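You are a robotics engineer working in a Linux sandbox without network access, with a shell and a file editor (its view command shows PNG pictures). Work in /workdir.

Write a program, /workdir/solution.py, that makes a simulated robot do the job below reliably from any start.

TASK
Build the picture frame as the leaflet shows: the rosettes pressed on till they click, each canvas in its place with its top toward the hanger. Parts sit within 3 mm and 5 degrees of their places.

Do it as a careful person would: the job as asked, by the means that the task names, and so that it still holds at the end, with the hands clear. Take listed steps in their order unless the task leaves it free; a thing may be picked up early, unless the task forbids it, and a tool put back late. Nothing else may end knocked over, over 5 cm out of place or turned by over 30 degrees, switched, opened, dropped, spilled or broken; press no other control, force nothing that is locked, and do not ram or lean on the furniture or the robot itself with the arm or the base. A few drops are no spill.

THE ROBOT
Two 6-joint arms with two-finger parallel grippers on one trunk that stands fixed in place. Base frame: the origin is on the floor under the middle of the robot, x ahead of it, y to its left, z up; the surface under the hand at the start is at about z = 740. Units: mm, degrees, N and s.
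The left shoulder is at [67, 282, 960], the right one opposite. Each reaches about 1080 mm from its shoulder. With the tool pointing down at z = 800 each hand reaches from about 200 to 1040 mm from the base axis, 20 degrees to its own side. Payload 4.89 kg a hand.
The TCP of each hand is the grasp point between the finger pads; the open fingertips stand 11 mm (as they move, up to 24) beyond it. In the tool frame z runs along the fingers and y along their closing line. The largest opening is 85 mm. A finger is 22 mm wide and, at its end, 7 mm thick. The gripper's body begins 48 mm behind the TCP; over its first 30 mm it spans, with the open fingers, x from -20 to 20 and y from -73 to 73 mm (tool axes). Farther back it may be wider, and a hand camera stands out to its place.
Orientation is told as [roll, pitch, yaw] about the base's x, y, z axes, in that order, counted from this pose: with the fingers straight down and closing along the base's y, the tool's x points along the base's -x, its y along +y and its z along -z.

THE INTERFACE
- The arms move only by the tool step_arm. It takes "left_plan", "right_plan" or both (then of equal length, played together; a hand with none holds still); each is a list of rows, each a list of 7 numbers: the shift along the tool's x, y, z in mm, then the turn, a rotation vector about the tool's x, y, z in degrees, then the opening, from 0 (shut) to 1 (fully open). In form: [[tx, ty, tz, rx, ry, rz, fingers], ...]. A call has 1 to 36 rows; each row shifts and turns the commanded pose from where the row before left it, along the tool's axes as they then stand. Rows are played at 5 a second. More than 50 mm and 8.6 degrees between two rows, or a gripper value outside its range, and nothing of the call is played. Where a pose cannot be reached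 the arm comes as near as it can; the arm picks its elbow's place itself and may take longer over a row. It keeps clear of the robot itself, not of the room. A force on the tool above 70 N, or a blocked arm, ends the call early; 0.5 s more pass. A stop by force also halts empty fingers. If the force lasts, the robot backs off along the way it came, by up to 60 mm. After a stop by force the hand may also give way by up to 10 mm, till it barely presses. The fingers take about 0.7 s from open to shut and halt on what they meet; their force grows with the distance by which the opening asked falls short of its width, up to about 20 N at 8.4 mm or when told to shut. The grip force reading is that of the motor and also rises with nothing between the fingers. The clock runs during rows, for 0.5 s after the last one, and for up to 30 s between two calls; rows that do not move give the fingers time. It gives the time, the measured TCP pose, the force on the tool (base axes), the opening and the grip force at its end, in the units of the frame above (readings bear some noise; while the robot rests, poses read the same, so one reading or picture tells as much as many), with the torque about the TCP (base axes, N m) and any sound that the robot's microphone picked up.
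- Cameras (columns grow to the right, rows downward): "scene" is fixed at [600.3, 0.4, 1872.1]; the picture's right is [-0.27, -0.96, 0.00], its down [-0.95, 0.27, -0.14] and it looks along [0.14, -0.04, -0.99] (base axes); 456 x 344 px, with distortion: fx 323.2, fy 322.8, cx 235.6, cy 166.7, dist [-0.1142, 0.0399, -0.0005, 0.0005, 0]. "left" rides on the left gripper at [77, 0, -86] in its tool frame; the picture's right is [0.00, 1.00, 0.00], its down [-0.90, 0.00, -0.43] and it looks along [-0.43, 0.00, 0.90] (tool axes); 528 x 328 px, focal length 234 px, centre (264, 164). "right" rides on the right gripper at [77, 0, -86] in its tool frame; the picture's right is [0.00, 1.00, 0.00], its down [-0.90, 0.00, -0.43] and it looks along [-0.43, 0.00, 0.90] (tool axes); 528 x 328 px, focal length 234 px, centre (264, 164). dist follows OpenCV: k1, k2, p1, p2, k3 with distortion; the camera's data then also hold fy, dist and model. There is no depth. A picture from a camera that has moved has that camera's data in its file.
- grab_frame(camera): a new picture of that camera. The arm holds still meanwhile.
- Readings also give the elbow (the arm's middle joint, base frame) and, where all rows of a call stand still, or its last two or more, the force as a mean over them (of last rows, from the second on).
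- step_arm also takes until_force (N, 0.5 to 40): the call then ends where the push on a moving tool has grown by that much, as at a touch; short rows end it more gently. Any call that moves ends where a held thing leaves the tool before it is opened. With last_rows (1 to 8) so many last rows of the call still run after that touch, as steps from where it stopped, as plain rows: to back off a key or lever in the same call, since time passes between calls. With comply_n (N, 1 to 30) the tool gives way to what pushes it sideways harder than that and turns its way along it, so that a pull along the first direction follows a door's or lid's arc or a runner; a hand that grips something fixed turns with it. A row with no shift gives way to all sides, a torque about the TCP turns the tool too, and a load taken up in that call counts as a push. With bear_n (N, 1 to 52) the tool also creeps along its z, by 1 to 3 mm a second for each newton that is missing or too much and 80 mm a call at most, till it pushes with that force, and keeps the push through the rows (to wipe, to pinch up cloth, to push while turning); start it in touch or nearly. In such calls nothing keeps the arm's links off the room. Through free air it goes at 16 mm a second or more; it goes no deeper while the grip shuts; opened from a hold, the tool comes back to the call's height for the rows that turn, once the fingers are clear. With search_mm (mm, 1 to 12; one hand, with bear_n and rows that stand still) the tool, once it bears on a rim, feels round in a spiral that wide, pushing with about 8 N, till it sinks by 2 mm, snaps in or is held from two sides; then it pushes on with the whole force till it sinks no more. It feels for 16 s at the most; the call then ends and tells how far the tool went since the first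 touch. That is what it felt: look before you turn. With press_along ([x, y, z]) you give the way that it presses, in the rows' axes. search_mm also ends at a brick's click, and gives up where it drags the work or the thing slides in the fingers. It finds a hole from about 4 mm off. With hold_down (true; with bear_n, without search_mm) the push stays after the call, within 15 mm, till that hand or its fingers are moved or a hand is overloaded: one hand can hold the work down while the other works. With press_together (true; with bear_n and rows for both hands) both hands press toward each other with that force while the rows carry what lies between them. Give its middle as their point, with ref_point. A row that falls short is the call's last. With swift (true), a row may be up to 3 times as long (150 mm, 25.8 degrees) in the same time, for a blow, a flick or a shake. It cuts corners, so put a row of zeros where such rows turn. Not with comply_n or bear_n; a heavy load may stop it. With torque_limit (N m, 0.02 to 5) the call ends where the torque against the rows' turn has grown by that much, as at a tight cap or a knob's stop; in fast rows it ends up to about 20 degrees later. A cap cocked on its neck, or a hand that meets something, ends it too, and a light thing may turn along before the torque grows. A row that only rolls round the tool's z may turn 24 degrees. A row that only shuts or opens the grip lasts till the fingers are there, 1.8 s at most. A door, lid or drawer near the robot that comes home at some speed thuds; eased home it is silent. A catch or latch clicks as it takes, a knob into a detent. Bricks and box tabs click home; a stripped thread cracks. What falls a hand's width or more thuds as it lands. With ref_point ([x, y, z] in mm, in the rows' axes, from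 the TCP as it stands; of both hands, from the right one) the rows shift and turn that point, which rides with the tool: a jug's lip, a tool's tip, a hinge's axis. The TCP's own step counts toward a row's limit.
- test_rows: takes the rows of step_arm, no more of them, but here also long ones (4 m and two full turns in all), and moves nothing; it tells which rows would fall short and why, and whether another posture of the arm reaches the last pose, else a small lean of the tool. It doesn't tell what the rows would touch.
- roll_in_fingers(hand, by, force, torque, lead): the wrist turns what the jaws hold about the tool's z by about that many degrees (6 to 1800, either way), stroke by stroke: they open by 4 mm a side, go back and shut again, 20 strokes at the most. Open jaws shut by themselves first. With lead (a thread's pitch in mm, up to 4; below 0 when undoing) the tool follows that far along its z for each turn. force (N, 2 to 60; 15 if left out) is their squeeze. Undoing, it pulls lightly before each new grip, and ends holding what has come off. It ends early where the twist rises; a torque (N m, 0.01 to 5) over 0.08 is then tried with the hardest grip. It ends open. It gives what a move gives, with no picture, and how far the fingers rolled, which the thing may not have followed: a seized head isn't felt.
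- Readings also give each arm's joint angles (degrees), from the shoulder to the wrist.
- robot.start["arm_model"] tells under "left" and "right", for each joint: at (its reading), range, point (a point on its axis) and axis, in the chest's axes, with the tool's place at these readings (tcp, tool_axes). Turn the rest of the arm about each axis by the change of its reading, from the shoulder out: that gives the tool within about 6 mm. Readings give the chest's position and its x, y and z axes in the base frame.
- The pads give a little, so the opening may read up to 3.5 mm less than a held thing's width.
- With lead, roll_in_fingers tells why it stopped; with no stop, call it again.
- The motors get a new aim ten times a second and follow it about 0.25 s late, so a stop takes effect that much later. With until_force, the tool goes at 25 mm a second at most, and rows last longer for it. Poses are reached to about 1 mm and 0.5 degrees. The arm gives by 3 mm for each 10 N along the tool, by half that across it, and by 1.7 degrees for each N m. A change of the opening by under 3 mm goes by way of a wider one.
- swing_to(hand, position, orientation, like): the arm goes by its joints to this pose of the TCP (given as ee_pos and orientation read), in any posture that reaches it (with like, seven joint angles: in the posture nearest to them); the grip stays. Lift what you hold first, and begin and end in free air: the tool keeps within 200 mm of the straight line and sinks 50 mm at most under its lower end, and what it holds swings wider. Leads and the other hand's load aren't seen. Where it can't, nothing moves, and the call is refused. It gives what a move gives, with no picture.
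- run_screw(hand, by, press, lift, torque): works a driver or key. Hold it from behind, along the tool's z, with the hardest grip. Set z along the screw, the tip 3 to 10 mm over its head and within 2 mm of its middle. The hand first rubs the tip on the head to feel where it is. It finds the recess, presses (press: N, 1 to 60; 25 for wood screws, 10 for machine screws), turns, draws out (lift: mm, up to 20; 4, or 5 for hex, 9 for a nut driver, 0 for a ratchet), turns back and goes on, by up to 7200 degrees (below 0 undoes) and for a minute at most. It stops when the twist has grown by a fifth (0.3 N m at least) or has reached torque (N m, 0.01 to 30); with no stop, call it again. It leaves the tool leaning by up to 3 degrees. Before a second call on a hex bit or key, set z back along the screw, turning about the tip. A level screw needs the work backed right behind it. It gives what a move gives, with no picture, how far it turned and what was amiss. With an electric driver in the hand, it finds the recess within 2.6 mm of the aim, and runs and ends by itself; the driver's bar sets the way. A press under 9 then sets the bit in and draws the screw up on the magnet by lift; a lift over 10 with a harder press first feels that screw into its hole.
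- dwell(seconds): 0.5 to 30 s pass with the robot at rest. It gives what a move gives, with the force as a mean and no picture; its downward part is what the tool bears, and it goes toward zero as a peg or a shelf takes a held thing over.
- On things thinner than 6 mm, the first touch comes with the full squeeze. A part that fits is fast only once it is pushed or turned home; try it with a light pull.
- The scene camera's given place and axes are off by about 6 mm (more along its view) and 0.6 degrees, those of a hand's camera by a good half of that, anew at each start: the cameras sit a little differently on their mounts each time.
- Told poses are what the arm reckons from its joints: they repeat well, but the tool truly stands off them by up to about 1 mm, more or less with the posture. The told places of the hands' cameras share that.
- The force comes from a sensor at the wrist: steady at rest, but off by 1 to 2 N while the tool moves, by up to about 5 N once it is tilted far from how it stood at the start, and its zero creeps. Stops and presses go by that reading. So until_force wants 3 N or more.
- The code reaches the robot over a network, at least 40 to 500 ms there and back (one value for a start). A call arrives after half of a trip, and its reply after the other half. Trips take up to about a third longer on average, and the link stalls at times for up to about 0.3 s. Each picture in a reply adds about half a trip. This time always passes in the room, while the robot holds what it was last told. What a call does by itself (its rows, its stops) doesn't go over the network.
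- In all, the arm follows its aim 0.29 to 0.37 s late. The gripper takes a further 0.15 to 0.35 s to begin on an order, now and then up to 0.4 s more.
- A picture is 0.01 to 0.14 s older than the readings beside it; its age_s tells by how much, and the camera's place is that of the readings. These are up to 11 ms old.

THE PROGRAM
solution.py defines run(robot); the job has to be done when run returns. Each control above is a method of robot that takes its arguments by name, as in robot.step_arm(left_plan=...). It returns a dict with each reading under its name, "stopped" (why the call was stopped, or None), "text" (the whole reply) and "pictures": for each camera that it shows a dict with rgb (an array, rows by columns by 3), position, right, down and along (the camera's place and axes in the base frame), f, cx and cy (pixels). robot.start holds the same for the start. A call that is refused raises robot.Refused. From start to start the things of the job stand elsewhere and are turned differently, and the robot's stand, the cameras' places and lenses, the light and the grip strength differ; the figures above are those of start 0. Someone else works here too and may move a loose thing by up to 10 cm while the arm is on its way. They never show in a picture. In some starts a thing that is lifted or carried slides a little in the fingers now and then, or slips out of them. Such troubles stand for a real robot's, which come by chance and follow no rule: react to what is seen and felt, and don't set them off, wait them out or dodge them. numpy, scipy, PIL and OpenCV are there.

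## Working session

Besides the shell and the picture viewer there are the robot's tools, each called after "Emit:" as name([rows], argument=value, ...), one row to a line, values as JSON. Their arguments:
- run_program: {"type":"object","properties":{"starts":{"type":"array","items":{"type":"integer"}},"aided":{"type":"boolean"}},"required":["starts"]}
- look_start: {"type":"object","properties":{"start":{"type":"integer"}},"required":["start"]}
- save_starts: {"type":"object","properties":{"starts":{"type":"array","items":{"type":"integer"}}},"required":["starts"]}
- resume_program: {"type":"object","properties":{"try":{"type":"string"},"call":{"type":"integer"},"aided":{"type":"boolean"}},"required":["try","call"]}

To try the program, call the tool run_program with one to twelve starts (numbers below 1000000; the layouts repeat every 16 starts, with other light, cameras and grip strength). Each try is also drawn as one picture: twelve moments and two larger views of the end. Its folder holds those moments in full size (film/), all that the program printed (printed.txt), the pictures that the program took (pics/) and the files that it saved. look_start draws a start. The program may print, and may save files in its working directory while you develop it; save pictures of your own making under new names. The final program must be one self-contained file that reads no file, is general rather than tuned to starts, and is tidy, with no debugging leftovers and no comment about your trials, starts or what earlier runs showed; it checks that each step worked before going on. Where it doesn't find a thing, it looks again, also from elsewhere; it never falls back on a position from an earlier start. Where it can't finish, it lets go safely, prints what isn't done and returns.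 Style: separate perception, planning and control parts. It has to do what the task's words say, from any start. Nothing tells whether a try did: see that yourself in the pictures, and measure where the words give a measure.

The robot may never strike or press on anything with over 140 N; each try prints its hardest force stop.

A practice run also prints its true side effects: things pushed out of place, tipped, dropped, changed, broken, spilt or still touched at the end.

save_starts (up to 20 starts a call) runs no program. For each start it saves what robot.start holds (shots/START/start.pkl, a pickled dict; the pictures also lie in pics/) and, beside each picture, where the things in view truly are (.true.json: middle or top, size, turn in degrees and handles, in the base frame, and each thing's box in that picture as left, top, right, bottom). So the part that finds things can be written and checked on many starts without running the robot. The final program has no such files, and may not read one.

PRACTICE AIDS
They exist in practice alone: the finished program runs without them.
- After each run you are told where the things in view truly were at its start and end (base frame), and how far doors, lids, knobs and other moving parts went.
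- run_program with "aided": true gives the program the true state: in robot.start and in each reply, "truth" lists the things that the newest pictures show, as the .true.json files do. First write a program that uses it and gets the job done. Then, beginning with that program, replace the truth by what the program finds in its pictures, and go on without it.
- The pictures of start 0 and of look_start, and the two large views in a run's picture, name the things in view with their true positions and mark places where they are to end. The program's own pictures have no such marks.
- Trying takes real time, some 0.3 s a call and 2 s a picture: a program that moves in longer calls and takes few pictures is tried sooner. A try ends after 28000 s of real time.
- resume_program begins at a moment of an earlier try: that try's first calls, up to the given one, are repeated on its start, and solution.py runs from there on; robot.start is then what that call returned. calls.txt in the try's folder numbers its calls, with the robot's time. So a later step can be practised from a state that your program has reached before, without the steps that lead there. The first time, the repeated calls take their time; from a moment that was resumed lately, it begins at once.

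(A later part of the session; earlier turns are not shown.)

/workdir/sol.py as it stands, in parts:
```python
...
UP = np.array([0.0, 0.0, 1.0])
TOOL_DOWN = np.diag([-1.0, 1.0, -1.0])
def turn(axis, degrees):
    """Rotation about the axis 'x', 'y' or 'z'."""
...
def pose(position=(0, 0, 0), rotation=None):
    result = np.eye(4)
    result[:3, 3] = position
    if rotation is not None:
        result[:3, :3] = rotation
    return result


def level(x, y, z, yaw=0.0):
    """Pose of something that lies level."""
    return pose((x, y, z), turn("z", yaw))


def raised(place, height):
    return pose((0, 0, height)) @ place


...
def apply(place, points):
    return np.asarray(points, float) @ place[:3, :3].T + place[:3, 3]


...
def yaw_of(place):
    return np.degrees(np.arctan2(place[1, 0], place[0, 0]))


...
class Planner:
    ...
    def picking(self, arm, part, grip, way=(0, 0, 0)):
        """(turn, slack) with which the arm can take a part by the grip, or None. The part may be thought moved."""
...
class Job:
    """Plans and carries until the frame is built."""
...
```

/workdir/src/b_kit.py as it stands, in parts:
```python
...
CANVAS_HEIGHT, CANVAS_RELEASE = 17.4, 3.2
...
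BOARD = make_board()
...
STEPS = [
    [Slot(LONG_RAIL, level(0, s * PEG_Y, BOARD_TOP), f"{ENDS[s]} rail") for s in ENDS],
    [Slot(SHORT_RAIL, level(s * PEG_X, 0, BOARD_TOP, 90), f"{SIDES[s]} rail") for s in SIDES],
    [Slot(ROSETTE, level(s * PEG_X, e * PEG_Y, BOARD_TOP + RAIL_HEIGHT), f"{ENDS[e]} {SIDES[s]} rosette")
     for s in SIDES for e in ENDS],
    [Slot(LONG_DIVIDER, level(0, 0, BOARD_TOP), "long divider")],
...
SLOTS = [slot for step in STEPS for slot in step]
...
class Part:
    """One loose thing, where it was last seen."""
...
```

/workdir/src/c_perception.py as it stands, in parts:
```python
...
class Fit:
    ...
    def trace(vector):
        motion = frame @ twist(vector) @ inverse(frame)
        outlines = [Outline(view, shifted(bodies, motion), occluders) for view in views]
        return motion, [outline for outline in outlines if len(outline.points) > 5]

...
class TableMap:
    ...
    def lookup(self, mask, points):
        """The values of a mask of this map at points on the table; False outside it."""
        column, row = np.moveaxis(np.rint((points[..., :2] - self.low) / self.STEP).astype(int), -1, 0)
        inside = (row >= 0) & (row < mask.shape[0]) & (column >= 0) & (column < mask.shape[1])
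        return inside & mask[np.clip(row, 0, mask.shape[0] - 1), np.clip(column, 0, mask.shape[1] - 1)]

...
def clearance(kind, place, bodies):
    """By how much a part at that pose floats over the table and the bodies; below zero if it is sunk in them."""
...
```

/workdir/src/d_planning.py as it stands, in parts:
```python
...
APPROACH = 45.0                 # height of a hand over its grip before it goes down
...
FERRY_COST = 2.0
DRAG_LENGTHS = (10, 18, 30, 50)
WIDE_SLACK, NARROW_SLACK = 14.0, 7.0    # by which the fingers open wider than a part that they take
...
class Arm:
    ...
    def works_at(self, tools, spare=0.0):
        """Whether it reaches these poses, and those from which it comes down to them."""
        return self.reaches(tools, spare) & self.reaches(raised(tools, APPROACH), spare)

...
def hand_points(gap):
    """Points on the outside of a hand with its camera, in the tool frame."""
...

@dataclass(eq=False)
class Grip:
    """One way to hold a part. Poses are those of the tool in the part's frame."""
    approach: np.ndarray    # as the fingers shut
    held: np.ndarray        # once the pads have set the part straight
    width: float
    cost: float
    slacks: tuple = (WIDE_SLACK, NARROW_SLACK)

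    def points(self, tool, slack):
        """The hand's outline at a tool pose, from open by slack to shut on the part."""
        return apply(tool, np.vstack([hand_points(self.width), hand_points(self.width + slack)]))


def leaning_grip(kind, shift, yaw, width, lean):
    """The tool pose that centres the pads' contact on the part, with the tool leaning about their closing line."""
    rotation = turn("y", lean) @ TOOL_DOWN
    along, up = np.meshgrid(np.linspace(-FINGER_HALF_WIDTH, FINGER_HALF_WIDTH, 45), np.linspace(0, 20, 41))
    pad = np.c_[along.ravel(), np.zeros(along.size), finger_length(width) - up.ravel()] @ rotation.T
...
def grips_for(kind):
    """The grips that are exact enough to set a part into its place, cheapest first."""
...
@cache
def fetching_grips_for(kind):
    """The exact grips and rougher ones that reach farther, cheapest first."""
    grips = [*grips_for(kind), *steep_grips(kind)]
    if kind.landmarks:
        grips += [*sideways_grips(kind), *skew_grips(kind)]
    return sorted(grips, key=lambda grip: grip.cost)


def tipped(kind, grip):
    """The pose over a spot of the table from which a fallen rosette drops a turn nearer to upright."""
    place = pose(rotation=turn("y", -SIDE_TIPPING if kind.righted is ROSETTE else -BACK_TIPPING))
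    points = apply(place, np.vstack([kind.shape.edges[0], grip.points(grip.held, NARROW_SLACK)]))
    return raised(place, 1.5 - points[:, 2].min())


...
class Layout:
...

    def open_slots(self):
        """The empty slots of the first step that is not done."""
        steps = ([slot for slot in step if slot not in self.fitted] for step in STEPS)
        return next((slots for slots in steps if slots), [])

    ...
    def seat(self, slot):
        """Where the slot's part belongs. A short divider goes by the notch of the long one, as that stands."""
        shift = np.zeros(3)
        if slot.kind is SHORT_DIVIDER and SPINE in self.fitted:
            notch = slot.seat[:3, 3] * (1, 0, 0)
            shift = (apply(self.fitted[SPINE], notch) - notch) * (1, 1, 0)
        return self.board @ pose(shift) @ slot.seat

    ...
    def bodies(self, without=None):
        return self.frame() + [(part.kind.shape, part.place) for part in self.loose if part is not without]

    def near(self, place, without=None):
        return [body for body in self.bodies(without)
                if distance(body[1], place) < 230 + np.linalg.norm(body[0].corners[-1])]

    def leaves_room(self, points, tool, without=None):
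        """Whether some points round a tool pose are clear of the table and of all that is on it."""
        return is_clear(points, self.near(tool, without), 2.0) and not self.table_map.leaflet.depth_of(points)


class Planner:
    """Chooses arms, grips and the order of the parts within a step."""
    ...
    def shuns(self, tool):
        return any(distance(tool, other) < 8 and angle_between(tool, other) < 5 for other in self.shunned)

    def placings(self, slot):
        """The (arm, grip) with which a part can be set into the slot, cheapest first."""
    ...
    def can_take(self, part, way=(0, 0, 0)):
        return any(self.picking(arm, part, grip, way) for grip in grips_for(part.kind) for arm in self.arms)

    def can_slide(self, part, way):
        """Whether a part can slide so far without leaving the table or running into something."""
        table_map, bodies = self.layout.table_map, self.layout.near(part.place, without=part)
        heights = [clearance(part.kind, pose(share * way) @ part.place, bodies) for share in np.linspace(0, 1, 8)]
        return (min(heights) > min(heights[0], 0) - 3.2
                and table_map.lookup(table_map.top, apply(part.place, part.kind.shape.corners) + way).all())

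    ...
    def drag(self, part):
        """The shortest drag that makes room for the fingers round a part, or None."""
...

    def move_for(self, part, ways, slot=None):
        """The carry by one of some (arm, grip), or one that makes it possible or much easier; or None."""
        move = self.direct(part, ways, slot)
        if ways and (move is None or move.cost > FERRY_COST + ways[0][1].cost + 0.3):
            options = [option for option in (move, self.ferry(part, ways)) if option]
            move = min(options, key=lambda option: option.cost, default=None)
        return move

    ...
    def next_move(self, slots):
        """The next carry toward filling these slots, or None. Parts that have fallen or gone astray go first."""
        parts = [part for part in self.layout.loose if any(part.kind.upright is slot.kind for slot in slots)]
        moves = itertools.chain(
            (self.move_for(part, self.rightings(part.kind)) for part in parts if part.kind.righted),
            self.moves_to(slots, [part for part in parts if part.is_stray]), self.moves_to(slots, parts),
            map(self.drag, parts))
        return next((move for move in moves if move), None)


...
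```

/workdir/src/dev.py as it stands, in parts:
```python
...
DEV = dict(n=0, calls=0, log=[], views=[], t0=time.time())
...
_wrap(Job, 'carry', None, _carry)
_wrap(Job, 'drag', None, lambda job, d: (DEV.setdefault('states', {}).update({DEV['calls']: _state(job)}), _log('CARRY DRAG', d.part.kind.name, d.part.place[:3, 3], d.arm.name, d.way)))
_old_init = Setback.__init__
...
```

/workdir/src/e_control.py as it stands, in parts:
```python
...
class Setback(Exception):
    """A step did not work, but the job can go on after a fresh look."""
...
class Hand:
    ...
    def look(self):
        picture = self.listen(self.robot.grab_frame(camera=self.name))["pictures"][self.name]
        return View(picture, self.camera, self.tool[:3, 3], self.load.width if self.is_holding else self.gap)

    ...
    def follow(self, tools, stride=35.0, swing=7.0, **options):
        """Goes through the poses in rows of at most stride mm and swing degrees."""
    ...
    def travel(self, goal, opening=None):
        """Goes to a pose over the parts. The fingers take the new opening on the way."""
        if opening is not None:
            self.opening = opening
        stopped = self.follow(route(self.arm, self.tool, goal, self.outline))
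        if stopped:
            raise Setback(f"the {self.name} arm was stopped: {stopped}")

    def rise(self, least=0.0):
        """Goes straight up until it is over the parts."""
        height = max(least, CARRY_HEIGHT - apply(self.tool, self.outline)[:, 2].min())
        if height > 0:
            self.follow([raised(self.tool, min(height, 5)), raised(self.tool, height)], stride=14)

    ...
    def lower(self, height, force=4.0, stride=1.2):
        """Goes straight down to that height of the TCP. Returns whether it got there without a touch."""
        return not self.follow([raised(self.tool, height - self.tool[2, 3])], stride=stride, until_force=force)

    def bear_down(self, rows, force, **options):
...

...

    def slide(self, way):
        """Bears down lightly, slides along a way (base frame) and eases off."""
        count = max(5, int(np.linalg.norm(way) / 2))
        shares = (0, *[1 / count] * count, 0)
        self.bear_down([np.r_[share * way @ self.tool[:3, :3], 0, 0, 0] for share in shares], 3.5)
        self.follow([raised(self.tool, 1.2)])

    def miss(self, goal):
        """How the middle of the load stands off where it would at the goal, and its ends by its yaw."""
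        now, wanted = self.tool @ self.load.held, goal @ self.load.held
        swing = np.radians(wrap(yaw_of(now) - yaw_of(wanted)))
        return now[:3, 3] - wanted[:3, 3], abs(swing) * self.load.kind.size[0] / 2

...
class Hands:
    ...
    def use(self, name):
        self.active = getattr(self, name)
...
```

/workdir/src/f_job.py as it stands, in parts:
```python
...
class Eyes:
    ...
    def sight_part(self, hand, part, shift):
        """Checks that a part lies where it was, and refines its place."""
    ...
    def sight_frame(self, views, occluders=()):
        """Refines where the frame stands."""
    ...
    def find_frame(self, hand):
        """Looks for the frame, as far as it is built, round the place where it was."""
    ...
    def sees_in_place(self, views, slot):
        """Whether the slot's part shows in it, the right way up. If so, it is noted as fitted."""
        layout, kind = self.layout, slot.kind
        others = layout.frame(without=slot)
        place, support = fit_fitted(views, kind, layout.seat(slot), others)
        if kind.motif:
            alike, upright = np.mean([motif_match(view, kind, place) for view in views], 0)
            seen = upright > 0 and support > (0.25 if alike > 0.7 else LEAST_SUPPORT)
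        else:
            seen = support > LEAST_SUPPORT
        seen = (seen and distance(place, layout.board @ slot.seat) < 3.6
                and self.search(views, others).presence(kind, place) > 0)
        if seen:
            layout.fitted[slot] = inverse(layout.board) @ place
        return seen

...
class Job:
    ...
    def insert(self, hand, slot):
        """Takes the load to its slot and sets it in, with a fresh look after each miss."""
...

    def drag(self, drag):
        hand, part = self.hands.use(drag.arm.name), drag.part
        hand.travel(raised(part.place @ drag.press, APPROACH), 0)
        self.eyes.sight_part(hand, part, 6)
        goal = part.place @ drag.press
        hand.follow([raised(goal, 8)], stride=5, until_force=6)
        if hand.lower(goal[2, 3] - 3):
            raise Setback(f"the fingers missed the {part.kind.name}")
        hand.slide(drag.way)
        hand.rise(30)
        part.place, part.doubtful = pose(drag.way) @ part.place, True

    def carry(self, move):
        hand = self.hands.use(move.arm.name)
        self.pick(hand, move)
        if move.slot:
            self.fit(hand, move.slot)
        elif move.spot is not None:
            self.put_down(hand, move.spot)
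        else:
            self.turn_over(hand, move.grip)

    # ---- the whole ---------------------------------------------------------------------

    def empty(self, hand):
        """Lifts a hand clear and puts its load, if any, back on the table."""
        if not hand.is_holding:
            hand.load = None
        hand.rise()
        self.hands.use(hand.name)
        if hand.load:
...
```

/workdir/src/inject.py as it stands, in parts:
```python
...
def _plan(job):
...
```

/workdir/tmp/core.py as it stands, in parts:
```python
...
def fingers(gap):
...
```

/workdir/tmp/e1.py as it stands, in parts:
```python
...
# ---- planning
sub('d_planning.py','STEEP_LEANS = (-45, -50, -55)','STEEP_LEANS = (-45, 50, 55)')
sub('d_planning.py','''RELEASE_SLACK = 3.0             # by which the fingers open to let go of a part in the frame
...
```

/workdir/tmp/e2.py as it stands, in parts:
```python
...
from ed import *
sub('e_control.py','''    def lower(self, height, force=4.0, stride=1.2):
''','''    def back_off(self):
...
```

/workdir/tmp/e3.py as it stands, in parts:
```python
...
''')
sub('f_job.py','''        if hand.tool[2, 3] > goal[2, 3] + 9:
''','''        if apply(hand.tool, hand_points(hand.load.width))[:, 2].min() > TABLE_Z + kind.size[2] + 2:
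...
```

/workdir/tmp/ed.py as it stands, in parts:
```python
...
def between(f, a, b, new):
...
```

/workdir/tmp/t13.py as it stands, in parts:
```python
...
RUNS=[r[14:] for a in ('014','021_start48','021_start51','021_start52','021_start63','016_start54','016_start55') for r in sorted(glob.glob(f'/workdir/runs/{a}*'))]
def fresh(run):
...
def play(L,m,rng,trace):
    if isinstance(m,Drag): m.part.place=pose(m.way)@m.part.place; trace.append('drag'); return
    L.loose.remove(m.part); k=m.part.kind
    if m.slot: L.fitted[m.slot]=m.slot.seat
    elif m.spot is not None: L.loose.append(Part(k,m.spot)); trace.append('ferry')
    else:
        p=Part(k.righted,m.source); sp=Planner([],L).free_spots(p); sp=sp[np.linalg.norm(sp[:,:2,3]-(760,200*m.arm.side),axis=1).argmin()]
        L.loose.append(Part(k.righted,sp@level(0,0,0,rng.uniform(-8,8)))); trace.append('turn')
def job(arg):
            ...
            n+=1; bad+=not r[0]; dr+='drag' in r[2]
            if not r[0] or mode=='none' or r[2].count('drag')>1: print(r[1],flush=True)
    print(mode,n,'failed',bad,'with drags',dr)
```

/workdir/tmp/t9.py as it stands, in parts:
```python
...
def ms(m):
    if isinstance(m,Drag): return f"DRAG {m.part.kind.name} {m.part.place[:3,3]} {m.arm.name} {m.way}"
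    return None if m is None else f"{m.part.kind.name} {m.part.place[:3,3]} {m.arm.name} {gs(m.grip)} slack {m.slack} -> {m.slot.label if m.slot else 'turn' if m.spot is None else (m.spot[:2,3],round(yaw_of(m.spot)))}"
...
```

```bash
cd /workdir && python3 - <<'EOF'
import sys; sys.path.insert(0,'tmp'); from ed import *
between('d_planning.py','''@dataclass(eq=False)
class Drag:''','''    def open_slots(self)''','''@dataclass(eq=False)
class Drag:
    """The shut fingers bear on a part, or else on the frame, and draw it to where the hands can work."""
    arm: Arm
    tool: np.ndarray        # at the first touch
    way: np.ndarray
    part: Part = None


@dataclass(eq=False)
class Layout:
    """Where everything is thought to be."""
    board: np.ndarray
    table_map: TableMap
    loose: list = field(default_factory=list)
    fitted: dict = field(default_factory=dict)  # slot: the pose of its part in the board's frame

''')
between('d_planning.py','''    def can_slide(self''','''    def move_for(self''','''    def can_slide(self, part, way, bodies):
        """Whether a part can slide so far without leaving the table or running into one of the bodies."""
        table_map = self.layout.table_map
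        heights = [clearance(part.kind, pose(share * way) @ part.place, bodies) for share in np.linspace(0, 1, 8)]
        return (min(heights) > min(heights[0], 0) - 3.2
                and table_map.lookup(table_map.top, apply(part.place, part.kind.shape.corners) + way).all())

    def pressing(self, touch, way, part=None):
        """A drag along a way for which a hand has room, with its fingertips at the given pose; or None."""
        for press, arm in itertools.product(presses(), self.arms):
            tools = [pose(share * way) @ touch @ press for share in (0, 0.5, 1)]
            if not self.shuns(tools[0]) and arm.works_at(np.array(tools)).all() and all(
                    self.layout.leaves_room(apply(raised(tool, 1.5), hand_points(0)), tool, part)
                    for tool in (tools if part else tools[:1])):
                return Drag(arm, tools[0], way, part)
        return None

    def part_drags(self, part):
        """Drags that let a hand take a part which is hemmed in or out of reach, the shortest first."""
        if not self.can_take(part):
            for way in drag_ways(part.place):
                if (self.can_slide(part, way, self.layout.near(part.place, without=part))
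                        and self.can_take(part, 0.75 * way) and self.can_take(part, way)):
                    yield self.pressing(part.place @ pose(part.kind.size[2] * UP), way, part)

    def frame_drags(self):
        """Drags that bring the frame within reach if it is not, the shortest first."""
        def is_within_reach(way):
            planner = Planner(self.arms, replace(layout, board=pose(way) @ layout.board))
            return all(planner.placings(slot) for slot in SLOTS if slot not in layout.fitted)

        layout = self.layout
        if not is_within_reach(np.zeros(3)):
            for way in drag_ways(layout.board):
                if (self.can_slide(Part(BOARD, layout.board), way, [(p.kind.shape, p.place) for p in layout.loose])
                        and is_within_reach(0.6 * way)):
                    for slot in sorted(STEPS[-1], key=lambda slot: abs(slot.seat[0, 3])):
                        yield self.pressing(raised(layout.seat(slot), CANVAS_HEIGHT * (slot in layout.fitted)), way)

''')
sub('d_planning.py','''            map(self.drag, parts))
''','''            *map(self.part_drags, parts), self.frame_drags())
''')
sub('d_planning.py','DRAG_LENGTHS = (10, 18, 30, 50)','DRAG_LENGTHS = (10, 18, 30, 50, 80, 120)')
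sub('d_planning.py','''def tipped(kind, grip):''','''@cache
def presses():
    """Poses of the shut hand with its fingertips on the origin, the most upright first."""
    result = []
    for (lean, offset), yaw in itertools.product(((0, 0), (0, 5), (15, 0), (30, 0), (45, 0)), range(0, 360, 45)):
        tool = pose(rotation=turn("y", lean) @ TOOL_DOWN)
        points = apply(tool, hand_points(0))
        touch = points[points[:, 2] < points[:, 2].min() + 0.1].mean(0)
        result.append(level(0, 0, 0, yaw) @ pose((0, offset, 0) - touch) @ tool)
    return result


def drag_ways(place):
    for length, heading in itertools.product(DRAG_LENGTHS, (90, 270, 0, 180, 45, 135, 225, 315)):
        yield length * turn("z", yaw_of(place) + heading)[:, 0]


def tipped(kind, grip):''')
sub('d_planning.py','''@cache
def fetching_grips_for(kind):''','''def shallow_grips(kind):
    """The fingertips stay over the walls of a cell that a canvas has fallen into."""
    for grip in grips_for(kind):
        tool = raised(grip.held, CANVAS_RELEASE + 0.4)
        yield Grip(tool, tool, grip.width, grip.cost + 3)


@cache
def fetching_grips_for(kind):''')
sub('d_planning.py','''    if kind.landmarks:
        grips +=''','''    if kind.motif:
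        grips += shallow_grips(kind)
    if kind.landmarks:
        grips +=''')
between('e_control.py','''    def slide(''','''    def miss(''','''    def slide(self, way, force=3.5):
        """Bears down, slides along a way (base frame) and eases off."""
        count = int(np.clip(np.linalg.norm(way) / 2, 5, 30))
        shares = (0, *[1 / count] * count, 0)
        self.bear_down([np.r_[share * way @ self.tool[:3, :3], 0, 0, 0] for share in shares], force)
        self.follow([raised(self.tool, 1.2)])

''')
between('f_job.py','''    def drag(self, drag):''','''    def carry(self''','')
sub('f_job.py','''    # ---- the whole ----''','''    def drag(self, drag):
        """Draws a part or the frame along under the shut fingers."""
        hand, part = self.hands.use(drag.arm.name), drag.part
        hand.travel(raised(drag.tool, APPROACH), 0)
        if part:
            self.eyes.sight_part(hand, part, 6)
        else:
            self.eyes.sight_frame([hand.look()])
        hand.follow([raised(drag.tool, 8)], stride=5, until_force=6)
        if hand.lower(drag.tool[2, 3] - 4):
            raise Setback("the fingers found nothing to drag")
        hand.slide(drag.way, 4 if part else 10)
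        hand.rise(30)
        if part:
            part.place, part.doubtful = pose(drag.way) @ part.place, True
        else:
            self.layout.board = pose(drag.way) @ self.layout.board
            self.eyes.find_frame(hand)

    # ---- the whole ----''')
s=open('src/dev.py').read()
s=s.replace("d.part.kind.name, d.part.place[:3, 3], d.arm.name","d.part.kind.name if d.part else 'frame', d.tool[:3, 3], d.arm.name")
open('src/dev.py','w').write(s)
s=open('tmp/t9.py').read()
s=s.replace("{m.part.kind.name} {m.part.place[:3,3]} {m.arm.name} {m.way}","{m.part.kind.name if m.part else 'frame'} {m.tool[:3,3]} {m.arm.name} {m.way}")
open('tmp/t9.py','w').write(s)
s=open('tmp/t13.py').read()
s=s.replace("    if isinstance(m,Drag): m.part","    if isinstance(m,Drag) and not m.part: L.board=pose(m.way)@L.board; trace.append('drag'); trace.append(f'frame {m.way.round()}'); return\n    if isinstance(m,Drag): m.part").replace("r[2].count('drag')>1","r[2].count('drag')>(len(sys.argv)==3)")
open('tmp/t13.py','w').write(s)
EOF
./build.sh src/dev.py src/inject.py; cd tmp; export OMP_NUM_THREADS=1 OPENBLAS_NUM_THREADS=1; python3 t9.py 69 48 61; python3 t13.py board 0 1 4 9 12 22 30 40 48 55 58; python3 t13.py drop 0 95 115 159 184;  python3 t13.py move 0 165
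```

```text
69 ['long rail                   [706.1 -57.6 740. ] yaw   91 tilt  0 1.00']
    DRAG long rail [706.1 -57.6 777.8] left [-10.   -0.3   0. ] 8.6s
48 ['rosette on its back         [850.9  18.7 750.8] yaw -159 tilt  0 1.00']
    DRAG rosette on its back [850.9  18.7 792.9] left [9.3 3.7 0. ] 0.6s
61 ['rosette on its back         [ 794.7 -406.   740. ] yaw   89 tilt  0 1.00']
    DRAG rosette on its back [ 794.7 -406.   782.1] right [10.  -0.2  0. ] 0.7s
1 014_start28 board [855.3  42.2] -> [904.4  25.7]  {'drag': 1, 'frame [-10.  -0.   0.]': 1, 'ferry': 1} 5s
4 014_start32 board [895.  -50.2] -> [956.6 -73.3]  {'drag': 1, 'frame [-120.  -10.    0.]': 1, 'ferry': 2} 11s
9 014_start41 board [842.5  56.2] -> [930.5  59.3]  {'drag': 1, 'frame [-10.  -1.   0.]': 1, 'ferry': 1} 4s
12 021_start48 board [894.9 -50.3] -> [913.9 -73.8]  {'drag': 1, 'frame [-30.  -0.   0.]': 1, 'ferry': 5} 10s
22 014_start32 board [895.  -50.2] -> [914.6 -23.5]  {'drag': 1, 'frame [-30.   0.   0.]': 1, 'ferry': 2} 9s
30 021_start48 board [894.9 -50.3] -> [936.8 -70.4]  {'drag': 1, 'frame [-50.   2.   0.]': 1, 'ferry': 5} 10s
40 014_start32 board [895.  -50.2] -> [940.3 -41.2]  {'drag': 1, 'frame [-80.  -3.   0.]': 1, 'ferry': 2} 11s
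48 021_start48 board [894.9 -50.3] -> [928.3 -60.7]  {'drag': 1, 'frame [-50.   0.   0.]': 1, 'ferry': 4} 10s
55 014_start28 board [855.3  42.2] -> [907.2  56.3]  {'drag': 1, 'frame [-18.   1.   0.]': 1, 'ferry': 1} 6s
58 014_start32 board [895.  -50.2] -> [937.2 -67.7]  {'drag': 1, 'frame [-50.   1.   0.]': 1, 'ferry': 4} 9s
board 10 failed 0 with drags 10
95 014_start33 rosette on its side         [1047.  -158.2  740. ] yaw  -33 tilt  0 1.00  {'drag': 1, 'ferry': 1, 'turn': 1} 2s
115 014_start37 short divider on its back   [1003.7 -301.6  740. ] yaw  103 tilt  0 1.00  {'drag': 1, 'turn': 2} 3s
184 014_start32 rosette on its back         [ 974.6 -226.5  740. ] yaw  -82 tilt  0 1.00  {'drag': 1, 'turn': 2} 2s
drop 4 failed 0 with drags 3
165 014_start30 short divider               [1047.6   -2.8  740. ] yaw   87 tilt  0 1.00 FAIL ['left short divider'] {} 6s
move 1 failed 1 with drags 0
```

```bash
cd /workdir && python3 - <<'EOF'
import sys; sys.path.insert(0,'tmp'); from ed import *
sub('d_planning.py','DRAG_LENGTHS = (10, 18, 30, 50, 80, 120)','DRAG_LENGTHS = (10, 18, 30, 45, 62, 85)')
sub('d_planning.py','is_within_reach(0.6 * way)','is_within_reach(0.75 * way)')
sub('d_planning.py','''    for (lean, offset), yaw in itertools.product(((0, 0), (0, 5), (15, 0), (30, 0), (45, 0)), range(0, 360, 45)):
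''','''    leans_and_offsets = (0, 0), (0, 5), (15, 0), (30, 0), (45, 0), (55, 0)
    for (lean, offset), yaw in itertools.product(leans_and_offsets, range(0, 360, 30)):
''')
open('src/inject.py','a').write('''_advance = Job.advance
def _hem(job, rng):
    L, P = job.layout, job.planner
    for i in rng.permutation(len(L.loose)):
        part = L.loose[i]
        if not P.can_take(part): continue
        for length in range(12, 86, 4):
            for heading in rng.permutation(8) * 45:
                way = length * turn('z', yaw_of(part.place) + heading)[:, 0]
                if not P.can_slide(part, way * (1 + 3 / length), L.near(part.place, without=part)) or part.place[0, 3] + way[0] < 650: continue
                if any(P.picking(a, part, g, way) for g in grips_for(part.kind)[:60] for a in P.arms) or P.can_take(part, way): continue
                d = P.pressing(part.place @ pose(part.kind.size[2] * UP), way, part)
                if d:
                    _log('INJECT hem'); job.drag(d); return
def _mischief(job):
    if 'truth' in job.hands.left.robot.start and job.planner:
        if 'plan' not in DEV: _plan(job)
        rng, L, P = DEV['rng'], job.layout, job.planner
        if 'when' not in DEV:
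            DEV['when'] = rng.choice([0, 1, 5, 12]); _hem(job, rng)
        if len(L.fitted) == DEV['when']:
            DEV['when'] = -1
            for length in (65, 45, 30):
                way = np.array([length, 0., 0])
                if P.can_slide(Part(BOARD, L.board), way * 1.15, [(p.kind.shape, p.place) for p in L.loose]):
                    slot = min(STEPS[-1], key=lambda s: (abs(s.seat[0, 3]), L.seat(s)[0, 3]))
                    d = P.pressing(raised(L.seat(slot), CANVAS_HEIGHT * (slot in L.fitted)), way)
                    if d:
                        _log('INJECT frame away'); job.drag(d); break
    _advance(job)
Job.advance = _mischief
''')
EOF
./build.sh src/dev.py src/inject.py; cd tmp; export OMP_NUM_THREADS=1 OPENBLAS_NUM_THREADS=1;  python3 t13.py move 0 165; cat > t14.py <<'EOF'
from t13 import *
import sol
src=open('/workdir/src/inject.py').read(); src=src[src.index('def _hem'):src.index('def _mischief')]
_log=print; exec(src)
class J: pass
for i in range(4):
    j=J(); j.layout,j.planner=fresh(RUNS[i]); j.drag=lambda d: print(ms(d)); t=time.time(); _hem(j,np.random.default_rng(i)); print(time.time()-t)
EOF
python3 t14.py; python3 t8.py 021_start4 021_start51 2>&1 | tail -3; cd ..; cp -r src bak/src_023
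```

```text
165 014_start30 short divider               [1047.6   -2.8  740. ] yaw   87 tilt  0 1.00 FAIL ['left short divider'] {} 8s
move 1 failed 1 with drags 0
INJECT hem
DRAG harbour canvas [996.9  19.9 782.2] left [23.9 -2.4  0. ]
16.821048974990845
INJECT hem
DRAG rosette [ 729.2 -163.   772.7] left [-2.6 51.9  0. ]
16.0377516746521
INJECT hem
DRAG short rail [ 925.8 -211.6  777.8] right [-31.5  30.7   0. ]
7.886871337890625
INJECT hem
DRAG rosette [1010.8 -169.6  773.4] right [38.5 10.9  0. ]
7.484735012054443
021_start48 found 17 (was 17) maxerr 0.0 minscore 0.65 fitted 17 ferries 4
021_start49 found 17 (was 17) maxerr 0.0 minscore 0.76 fitted 17 ferries 1
021_start51 found 17 (was 17) maxerr 0.0 minscore 0.55 fitted 17 ferries 1
```

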